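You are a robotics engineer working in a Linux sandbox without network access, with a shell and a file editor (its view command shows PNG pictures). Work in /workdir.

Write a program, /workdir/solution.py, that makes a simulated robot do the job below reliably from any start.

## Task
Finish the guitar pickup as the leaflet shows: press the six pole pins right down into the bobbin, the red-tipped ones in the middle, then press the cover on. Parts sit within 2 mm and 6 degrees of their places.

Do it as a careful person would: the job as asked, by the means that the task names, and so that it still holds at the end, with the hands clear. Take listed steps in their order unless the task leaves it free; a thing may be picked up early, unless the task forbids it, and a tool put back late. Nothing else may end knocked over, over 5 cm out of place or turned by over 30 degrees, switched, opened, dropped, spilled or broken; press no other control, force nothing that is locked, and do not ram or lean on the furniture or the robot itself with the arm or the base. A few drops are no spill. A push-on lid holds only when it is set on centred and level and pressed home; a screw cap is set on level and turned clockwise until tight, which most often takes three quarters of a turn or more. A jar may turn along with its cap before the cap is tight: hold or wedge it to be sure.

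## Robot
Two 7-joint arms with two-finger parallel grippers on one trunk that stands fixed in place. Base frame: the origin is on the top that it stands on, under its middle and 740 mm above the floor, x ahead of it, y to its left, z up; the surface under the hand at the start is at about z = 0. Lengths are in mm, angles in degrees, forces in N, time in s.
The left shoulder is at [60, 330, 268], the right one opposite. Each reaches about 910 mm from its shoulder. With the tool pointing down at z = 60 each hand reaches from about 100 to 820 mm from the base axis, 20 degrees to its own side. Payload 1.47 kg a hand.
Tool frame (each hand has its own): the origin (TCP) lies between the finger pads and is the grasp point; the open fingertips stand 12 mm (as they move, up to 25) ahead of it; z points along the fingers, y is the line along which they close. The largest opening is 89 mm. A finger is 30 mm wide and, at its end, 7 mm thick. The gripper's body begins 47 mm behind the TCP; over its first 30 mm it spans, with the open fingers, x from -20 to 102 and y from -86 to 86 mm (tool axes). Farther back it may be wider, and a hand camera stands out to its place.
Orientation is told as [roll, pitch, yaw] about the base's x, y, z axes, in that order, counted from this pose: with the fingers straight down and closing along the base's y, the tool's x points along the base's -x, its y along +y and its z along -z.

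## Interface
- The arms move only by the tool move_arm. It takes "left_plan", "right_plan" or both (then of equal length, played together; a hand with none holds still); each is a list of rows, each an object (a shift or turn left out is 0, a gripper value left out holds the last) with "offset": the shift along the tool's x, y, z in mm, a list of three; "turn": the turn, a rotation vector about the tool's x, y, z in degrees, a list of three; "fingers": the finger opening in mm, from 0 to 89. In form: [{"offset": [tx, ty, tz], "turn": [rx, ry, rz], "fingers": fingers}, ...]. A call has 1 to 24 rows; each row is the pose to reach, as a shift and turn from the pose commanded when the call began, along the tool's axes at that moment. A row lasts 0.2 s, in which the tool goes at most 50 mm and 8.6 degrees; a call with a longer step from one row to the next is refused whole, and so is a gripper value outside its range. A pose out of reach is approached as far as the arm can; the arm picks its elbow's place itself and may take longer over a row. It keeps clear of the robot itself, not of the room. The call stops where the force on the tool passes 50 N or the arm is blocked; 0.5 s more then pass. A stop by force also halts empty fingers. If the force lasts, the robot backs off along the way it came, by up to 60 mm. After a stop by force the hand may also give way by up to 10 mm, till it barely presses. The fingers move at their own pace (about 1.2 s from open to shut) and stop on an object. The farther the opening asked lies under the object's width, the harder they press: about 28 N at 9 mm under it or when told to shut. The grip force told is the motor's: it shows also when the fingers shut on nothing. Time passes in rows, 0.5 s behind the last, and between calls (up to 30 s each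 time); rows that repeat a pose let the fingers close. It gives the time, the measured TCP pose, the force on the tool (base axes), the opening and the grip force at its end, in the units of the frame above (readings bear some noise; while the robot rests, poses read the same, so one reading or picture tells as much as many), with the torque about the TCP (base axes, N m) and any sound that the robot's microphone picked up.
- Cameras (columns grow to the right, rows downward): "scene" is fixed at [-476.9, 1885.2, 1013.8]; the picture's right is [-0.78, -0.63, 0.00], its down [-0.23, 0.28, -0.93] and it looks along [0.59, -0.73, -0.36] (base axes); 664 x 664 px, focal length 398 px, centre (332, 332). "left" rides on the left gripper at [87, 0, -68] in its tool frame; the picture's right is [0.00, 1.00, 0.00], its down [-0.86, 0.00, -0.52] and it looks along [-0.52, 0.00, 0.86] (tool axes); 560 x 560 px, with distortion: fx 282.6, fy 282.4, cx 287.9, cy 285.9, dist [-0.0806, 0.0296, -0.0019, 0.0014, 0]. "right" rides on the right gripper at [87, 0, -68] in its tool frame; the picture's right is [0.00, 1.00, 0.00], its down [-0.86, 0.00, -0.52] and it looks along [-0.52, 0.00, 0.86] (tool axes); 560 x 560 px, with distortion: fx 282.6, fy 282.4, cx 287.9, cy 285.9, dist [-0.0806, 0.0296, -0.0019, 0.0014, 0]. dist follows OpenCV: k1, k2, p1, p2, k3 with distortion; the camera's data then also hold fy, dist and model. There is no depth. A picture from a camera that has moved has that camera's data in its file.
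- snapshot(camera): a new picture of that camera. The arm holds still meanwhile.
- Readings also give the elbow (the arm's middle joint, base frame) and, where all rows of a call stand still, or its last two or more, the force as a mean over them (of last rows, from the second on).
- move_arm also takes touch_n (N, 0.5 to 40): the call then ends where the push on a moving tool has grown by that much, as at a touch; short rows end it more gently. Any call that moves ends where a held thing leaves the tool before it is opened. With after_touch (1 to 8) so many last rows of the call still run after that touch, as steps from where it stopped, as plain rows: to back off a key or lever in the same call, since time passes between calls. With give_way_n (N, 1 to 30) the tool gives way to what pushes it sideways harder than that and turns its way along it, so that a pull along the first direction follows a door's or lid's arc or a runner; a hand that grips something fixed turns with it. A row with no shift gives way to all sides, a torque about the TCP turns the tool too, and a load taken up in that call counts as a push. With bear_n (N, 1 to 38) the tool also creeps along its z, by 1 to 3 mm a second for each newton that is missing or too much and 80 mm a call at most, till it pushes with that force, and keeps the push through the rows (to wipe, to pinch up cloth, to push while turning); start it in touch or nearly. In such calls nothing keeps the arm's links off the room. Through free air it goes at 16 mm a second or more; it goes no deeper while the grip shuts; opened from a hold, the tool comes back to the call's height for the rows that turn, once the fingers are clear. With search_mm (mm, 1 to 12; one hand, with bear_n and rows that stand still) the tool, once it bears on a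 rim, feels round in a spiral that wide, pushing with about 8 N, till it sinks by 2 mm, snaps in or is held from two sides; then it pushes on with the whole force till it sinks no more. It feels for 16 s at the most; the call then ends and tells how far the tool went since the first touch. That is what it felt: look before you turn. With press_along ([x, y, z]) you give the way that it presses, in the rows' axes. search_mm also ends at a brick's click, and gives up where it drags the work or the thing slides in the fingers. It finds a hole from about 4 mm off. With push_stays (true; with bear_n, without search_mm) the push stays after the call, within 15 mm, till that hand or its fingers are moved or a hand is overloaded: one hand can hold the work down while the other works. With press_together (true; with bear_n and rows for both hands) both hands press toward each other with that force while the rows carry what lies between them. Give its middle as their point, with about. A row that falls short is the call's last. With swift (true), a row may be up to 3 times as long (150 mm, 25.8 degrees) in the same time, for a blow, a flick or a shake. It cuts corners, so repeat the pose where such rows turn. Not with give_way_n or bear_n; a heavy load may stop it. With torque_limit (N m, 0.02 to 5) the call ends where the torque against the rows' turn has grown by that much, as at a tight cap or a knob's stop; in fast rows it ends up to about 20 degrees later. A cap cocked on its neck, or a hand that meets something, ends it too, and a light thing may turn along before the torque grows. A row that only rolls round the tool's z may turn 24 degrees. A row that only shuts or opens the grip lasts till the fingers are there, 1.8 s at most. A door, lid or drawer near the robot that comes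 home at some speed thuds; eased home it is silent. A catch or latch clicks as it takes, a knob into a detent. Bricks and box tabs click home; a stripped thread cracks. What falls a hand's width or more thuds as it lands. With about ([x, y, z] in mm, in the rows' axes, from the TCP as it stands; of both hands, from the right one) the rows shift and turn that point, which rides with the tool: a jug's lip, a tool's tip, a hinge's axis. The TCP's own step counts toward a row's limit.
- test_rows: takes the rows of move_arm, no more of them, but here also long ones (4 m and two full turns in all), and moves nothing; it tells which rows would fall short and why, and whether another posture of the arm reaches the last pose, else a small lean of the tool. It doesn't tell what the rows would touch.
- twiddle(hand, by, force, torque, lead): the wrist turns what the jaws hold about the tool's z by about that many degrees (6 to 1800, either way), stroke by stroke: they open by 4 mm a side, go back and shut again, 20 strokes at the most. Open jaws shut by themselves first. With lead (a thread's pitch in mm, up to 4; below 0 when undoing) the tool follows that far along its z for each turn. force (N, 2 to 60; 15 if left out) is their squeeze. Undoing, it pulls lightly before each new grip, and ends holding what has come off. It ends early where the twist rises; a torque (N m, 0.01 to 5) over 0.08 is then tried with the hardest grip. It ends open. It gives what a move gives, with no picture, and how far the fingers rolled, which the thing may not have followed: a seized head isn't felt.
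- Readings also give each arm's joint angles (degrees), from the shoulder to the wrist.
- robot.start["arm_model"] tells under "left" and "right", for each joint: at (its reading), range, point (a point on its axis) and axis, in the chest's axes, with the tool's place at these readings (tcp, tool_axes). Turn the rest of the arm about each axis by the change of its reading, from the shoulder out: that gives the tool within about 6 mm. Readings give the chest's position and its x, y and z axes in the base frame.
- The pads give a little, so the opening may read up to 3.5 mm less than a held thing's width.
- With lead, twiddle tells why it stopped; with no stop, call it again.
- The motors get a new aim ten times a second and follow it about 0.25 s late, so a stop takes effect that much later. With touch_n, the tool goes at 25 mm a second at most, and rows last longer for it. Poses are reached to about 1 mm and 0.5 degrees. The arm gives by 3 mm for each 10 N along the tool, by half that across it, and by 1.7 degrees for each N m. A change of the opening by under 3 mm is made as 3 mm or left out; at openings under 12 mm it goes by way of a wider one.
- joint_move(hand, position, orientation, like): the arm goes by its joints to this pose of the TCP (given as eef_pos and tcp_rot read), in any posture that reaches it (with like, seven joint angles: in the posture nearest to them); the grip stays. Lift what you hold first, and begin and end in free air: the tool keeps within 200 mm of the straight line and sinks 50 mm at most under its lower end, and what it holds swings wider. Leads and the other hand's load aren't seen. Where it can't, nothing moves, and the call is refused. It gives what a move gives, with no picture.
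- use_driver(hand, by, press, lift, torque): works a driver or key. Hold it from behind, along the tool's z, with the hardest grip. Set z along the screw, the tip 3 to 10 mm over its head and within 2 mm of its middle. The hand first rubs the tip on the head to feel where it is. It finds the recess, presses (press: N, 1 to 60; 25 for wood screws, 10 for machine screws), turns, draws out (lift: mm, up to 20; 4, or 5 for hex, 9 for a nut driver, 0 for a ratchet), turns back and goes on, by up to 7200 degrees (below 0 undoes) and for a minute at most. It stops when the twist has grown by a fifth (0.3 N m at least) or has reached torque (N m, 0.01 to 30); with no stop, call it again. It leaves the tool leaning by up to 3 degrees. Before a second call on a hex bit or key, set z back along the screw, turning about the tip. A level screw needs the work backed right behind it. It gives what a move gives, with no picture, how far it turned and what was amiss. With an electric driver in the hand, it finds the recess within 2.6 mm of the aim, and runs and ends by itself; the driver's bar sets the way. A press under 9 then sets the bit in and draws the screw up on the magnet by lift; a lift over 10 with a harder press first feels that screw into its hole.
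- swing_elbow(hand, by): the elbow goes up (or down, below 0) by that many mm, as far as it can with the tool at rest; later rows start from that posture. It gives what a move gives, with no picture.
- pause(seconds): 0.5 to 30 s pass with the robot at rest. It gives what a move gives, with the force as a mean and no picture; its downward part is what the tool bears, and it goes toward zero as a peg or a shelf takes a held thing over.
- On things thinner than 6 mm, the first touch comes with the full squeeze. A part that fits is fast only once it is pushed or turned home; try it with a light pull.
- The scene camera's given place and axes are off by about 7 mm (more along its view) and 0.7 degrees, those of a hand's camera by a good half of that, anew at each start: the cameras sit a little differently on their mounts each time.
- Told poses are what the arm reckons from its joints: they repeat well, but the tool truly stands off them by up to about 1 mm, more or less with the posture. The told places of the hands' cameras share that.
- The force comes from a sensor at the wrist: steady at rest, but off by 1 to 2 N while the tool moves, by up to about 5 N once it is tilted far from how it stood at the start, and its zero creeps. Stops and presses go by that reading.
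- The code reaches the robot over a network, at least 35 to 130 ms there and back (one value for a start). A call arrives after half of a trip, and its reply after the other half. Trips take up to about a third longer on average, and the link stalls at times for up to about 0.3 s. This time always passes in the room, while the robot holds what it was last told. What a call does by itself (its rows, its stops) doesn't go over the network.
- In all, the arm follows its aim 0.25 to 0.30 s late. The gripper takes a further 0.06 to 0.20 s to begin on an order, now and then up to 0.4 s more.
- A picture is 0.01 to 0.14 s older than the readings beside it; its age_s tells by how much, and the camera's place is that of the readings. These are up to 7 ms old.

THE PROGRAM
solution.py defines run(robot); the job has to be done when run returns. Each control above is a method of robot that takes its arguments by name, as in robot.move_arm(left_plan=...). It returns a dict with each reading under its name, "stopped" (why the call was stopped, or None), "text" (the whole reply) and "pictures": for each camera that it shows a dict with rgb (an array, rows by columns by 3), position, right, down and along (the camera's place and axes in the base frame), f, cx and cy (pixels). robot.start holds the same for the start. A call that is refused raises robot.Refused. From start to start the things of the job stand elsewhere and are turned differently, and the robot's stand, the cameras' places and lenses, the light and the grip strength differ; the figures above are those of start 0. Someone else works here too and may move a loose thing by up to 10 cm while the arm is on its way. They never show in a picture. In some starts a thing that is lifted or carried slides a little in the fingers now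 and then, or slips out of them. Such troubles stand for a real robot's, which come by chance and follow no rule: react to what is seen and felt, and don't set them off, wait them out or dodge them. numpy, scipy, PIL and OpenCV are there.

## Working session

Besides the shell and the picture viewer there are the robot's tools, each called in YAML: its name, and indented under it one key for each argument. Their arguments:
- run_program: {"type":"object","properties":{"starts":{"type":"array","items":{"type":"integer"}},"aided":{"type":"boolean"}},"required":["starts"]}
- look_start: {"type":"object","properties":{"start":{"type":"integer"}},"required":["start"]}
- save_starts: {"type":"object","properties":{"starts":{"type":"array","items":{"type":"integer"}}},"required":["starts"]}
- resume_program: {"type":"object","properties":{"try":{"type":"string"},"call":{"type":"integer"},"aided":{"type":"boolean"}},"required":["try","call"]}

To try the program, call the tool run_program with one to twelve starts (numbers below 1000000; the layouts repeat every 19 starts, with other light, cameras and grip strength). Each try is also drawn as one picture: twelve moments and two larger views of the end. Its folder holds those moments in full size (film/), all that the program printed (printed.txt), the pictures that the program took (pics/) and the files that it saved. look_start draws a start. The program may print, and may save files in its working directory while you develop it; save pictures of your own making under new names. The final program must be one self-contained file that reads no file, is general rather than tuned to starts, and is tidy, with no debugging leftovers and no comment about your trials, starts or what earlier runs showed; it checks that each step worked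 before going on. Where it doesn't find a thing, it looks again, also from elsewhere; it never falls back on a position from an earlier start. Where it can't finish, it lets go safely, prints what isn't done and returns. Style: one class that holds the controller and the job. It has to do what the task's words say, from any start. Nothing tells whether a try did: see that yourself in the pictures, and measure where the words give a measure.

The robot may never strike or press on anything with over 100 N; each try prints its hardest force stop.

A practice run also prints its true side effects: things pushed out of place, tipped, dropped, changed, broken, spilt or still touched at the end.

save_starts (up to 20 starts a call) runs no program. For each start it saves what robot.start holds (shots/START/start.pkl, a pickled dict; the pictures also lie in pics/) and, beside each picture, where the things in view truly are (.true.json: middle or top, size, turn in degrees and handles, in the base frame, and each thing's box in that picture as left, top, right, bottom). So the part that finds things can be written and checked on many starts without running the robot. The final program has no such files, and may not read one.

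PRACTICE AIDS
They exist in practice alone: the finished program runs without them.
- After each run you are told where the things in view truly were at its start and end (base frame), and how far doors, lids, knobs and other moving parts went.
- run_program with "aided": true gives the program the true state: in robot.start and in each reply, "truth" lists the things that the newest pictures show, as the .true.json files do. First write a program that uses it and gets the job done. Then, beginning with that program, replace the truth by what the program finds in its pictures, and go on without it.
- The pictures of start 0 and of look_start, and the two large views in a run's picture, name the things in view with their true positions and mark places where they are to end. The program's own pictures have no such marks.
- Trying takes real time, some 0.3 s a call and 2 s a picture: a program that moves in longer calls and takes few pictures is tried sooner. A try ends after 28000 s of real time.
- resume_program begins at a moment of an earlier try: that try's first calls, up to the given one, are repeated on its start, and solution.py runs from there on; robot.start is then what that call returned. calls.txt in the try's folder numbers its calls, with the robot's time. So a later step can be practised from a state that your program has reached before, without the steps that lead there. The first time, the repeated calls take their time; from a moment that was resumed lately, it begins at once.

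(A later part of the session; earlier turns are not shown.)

View /workdir/dev/end048.png

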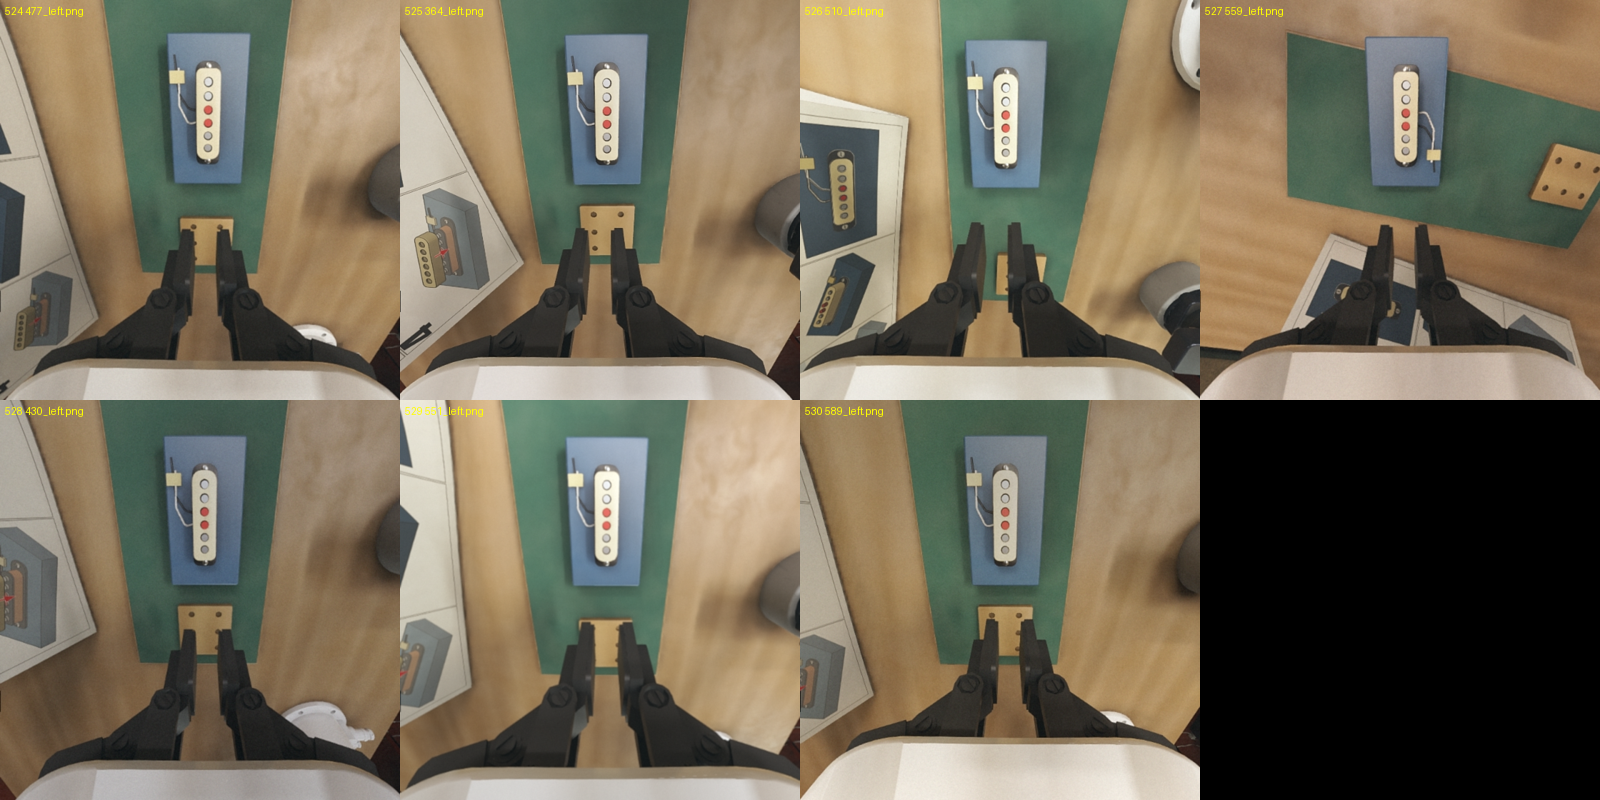

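```bash
cd /workdir && sed -n 1100,1130p solution.py
```

```text
        return [plan[1:] for plan in sorted(plans, key=lambda plan: plan[0])]

    def shove_block(self, hand, pin, rating):
        """Slide the block a little away from a pin, if that helps; whether it was done."""
        for distance, way in self.shoves(hand, pin, rating):
            behind = self.block.top - way * (np.abs(way @ self.block.axes) @ BLOCK / 2 + 11) - UP * 5
            grips = [self.grip_at(behind, self.attitude(self.heading(way) + side), 0, 0, width=0) for side in (90, -90)]
            push = self.best_grip("left", grips, self.obstacles(BOARD[2]), 2.0)
            if push:
                self.come_above("left", push.position, push.rot)
                self.grip("left", 0)
                self.descend("left", push.position, push.rot, 0)
                self.go("left", push.position + way * (distance + 8), step=3, touch_n=25)
                self.go("left", self.pose("left")[0] - way * 4)
                self.shoved, self.tried = self.shoved + way * distance, []
                self.measure_block()
                return True
        return False

    # ------------------------------------------------------------------ the pins

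    def fetch_pin(self, kind):
        """Get a pin upright into the left hand, its tapered end down."""
        stood_at = None
        for _ in range(10):
            pin, hand = self.locate_pin(kind)
            if not pin.standing:
                stood_at = self.turn_pin(hand, pin)
                continue
            grip = self.best_grip(hand, self.upright_grips(pin), self.obstacles(self.holder.top[2] - 1), 0.0)
            self.take(hand, grip, pin, pin.kind + " pin", lie=LEAN * (hand == "left"))
```

```bash
cd /workdir && python3 - <<'E'
import glob
from PIL import Image, ImageDraw
for s in (524,529):
    ps=sorted(x for x in glob.glob(f'runs/048_start{s}/pics/*.png') if 'scene' not in x)
    print(s,len(ps))
    ps=ps[:48]
    M=Image.new('RGB',(8*220,6*220))
    for i,p in enumerate(ps):
        im=Image.open(p).convert('RGB').resize((220,220)); ImageDraw.Draw(im).text((3,3),p.split('/')[-1][:-4],fill=(255,255,0)); M.paste(im,(220*(i%8),220*(i//8)))
    M.save(f'dev/seq{s}.png')
E
```

```text
524 56
529 57
```

View /workdir/dev/seq529.png

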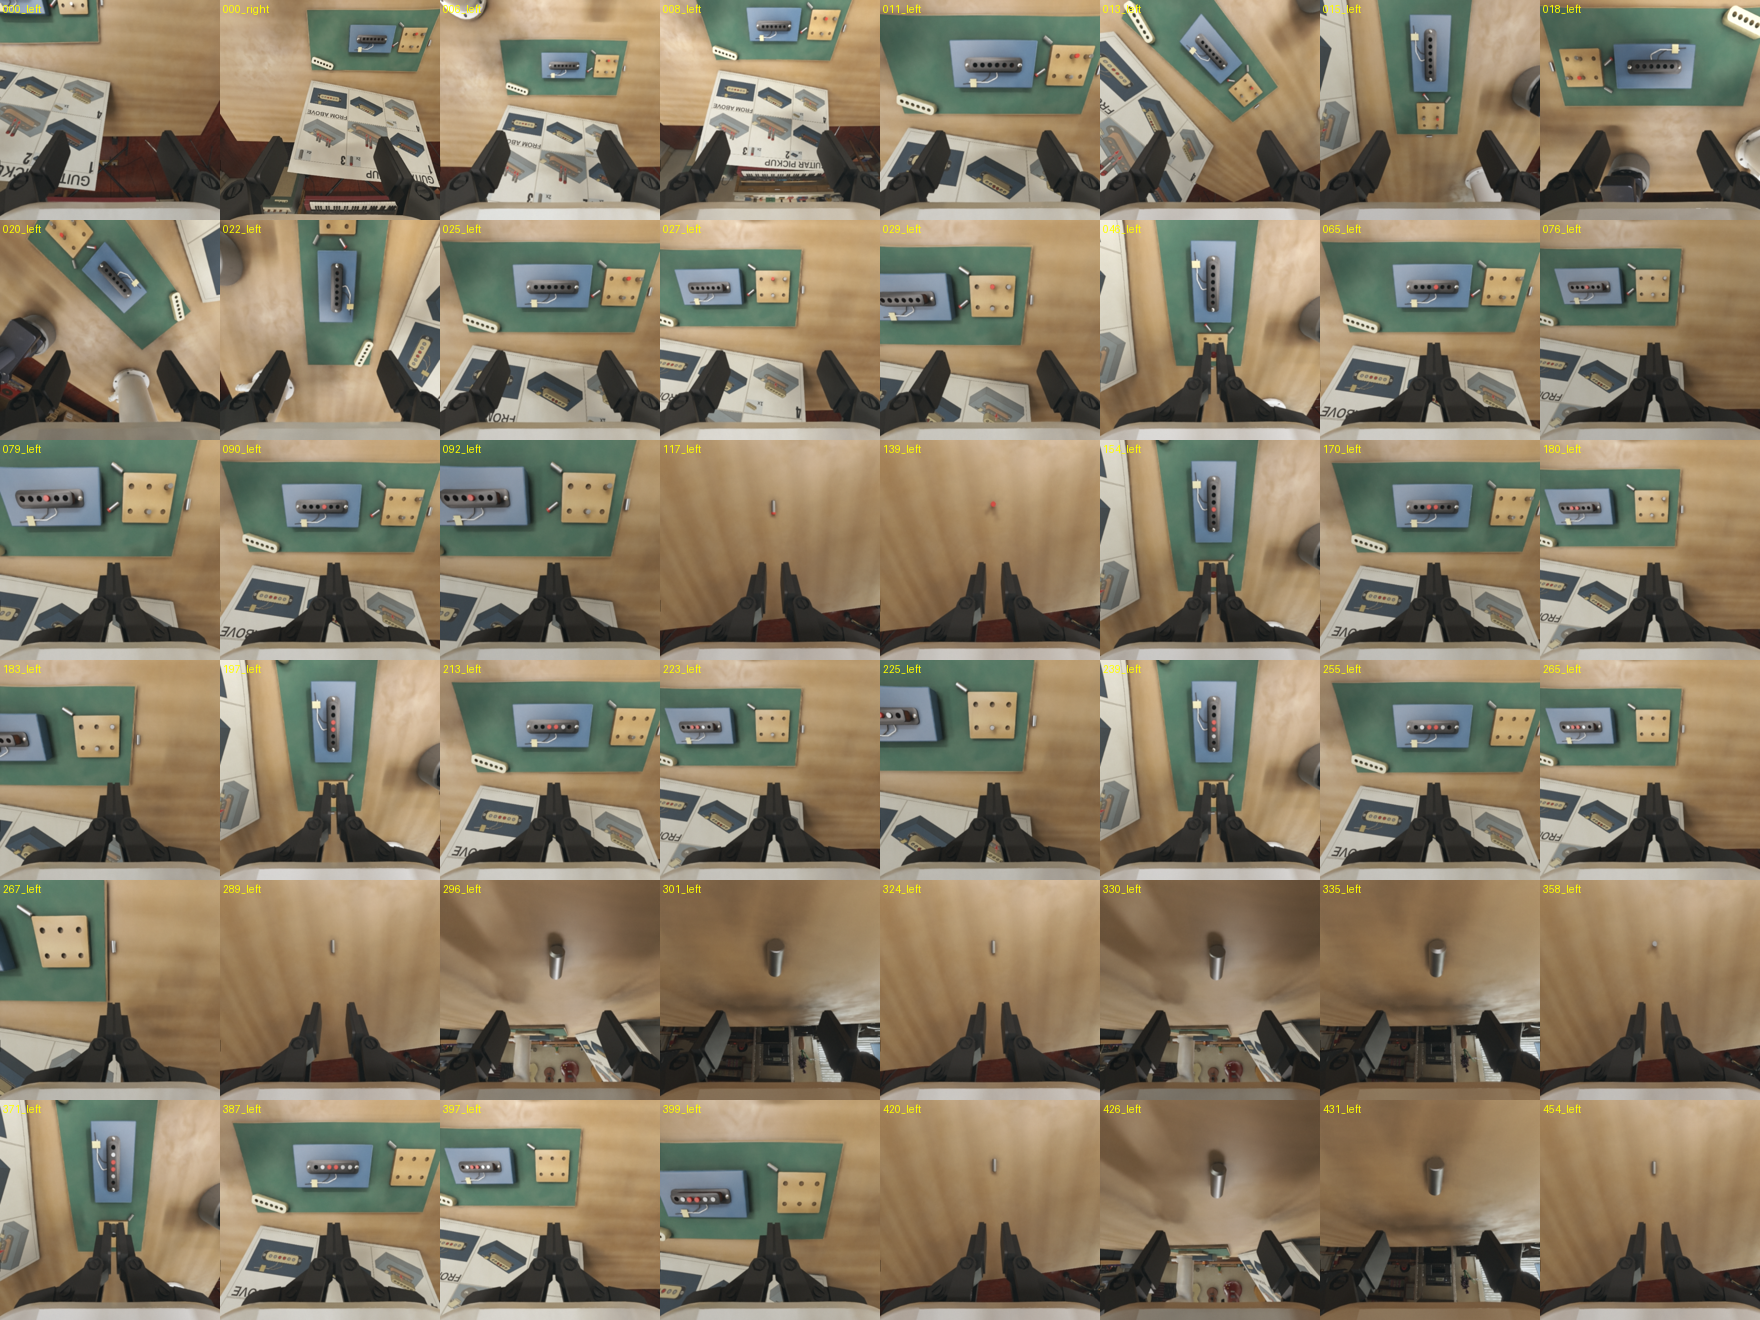

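View /workdir/dev/seq524.png

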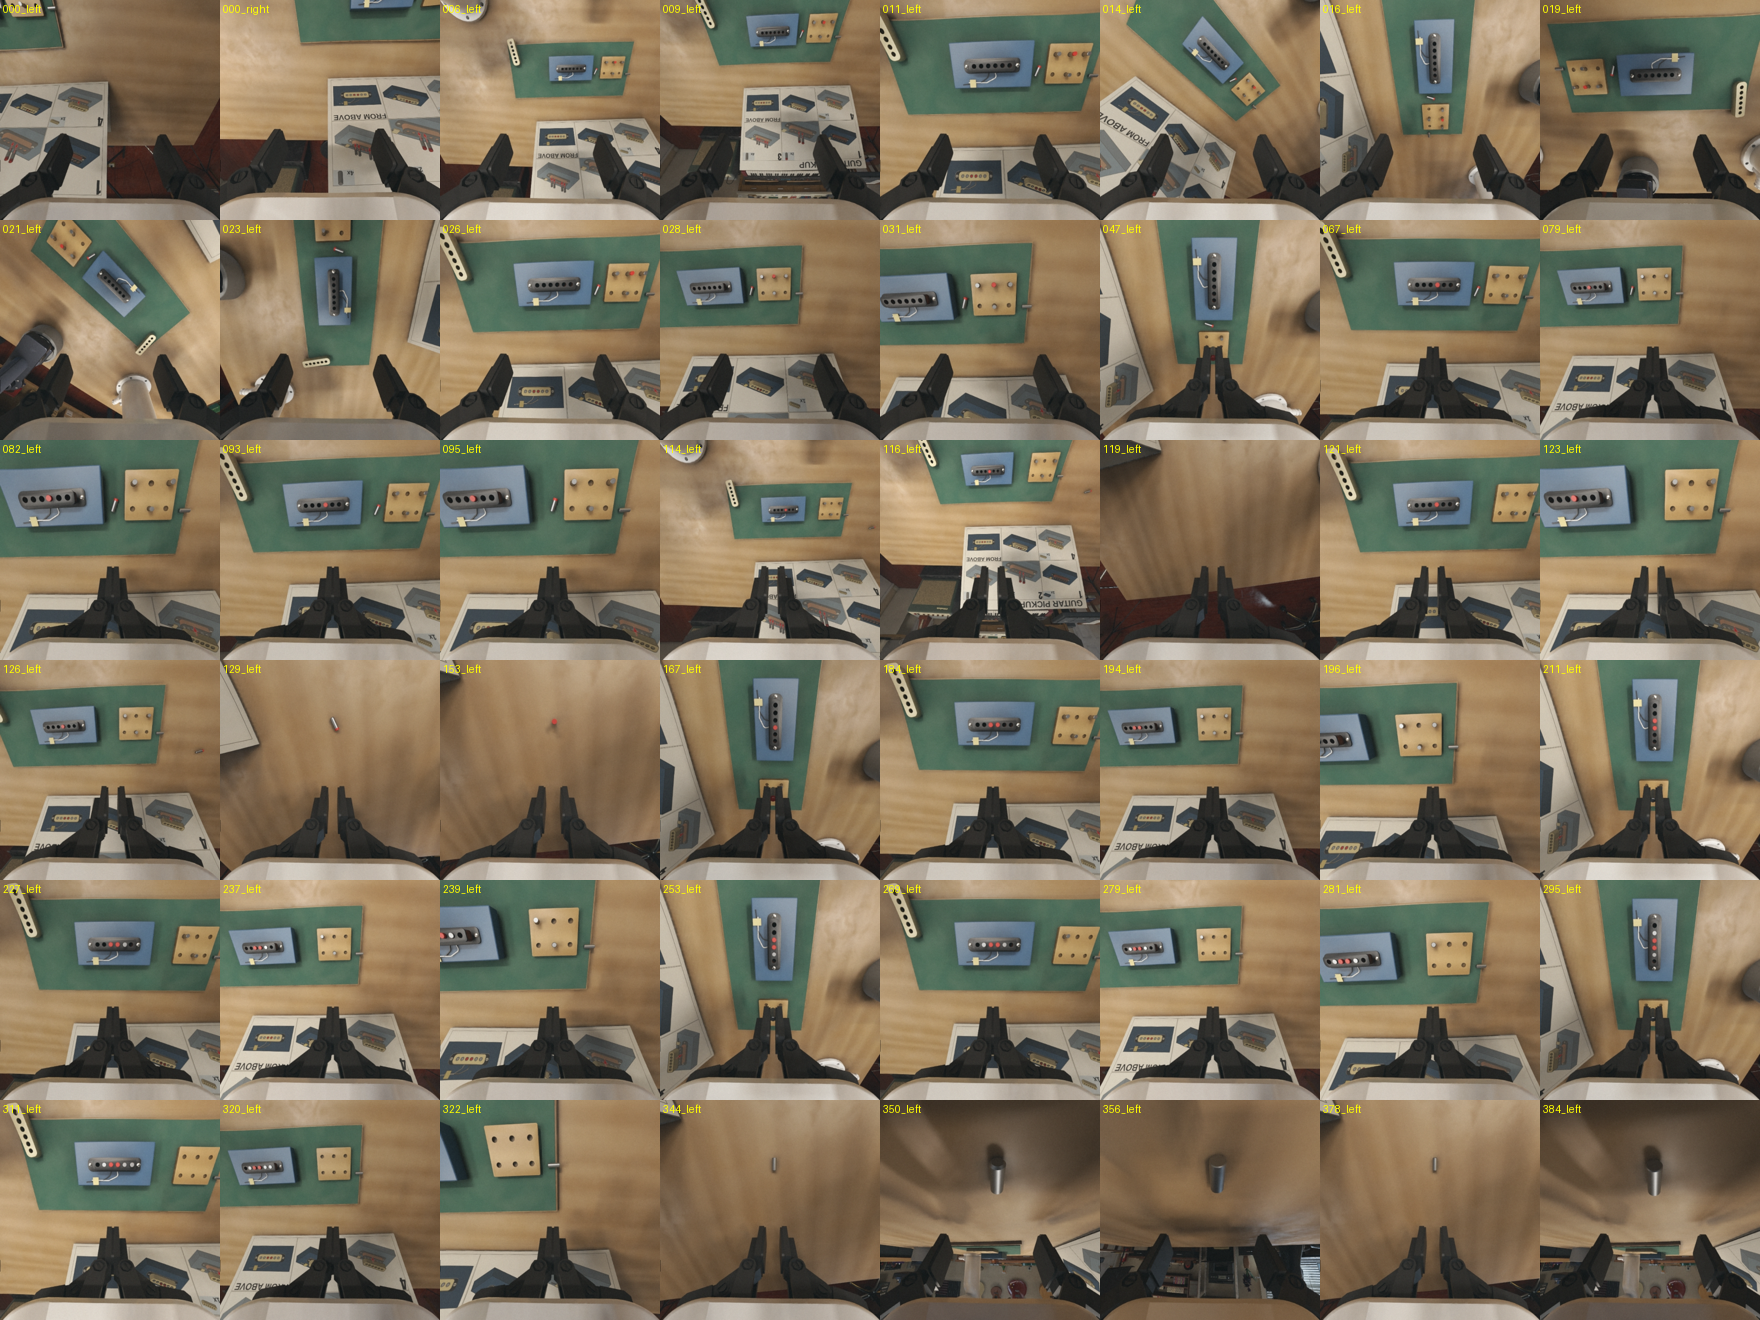

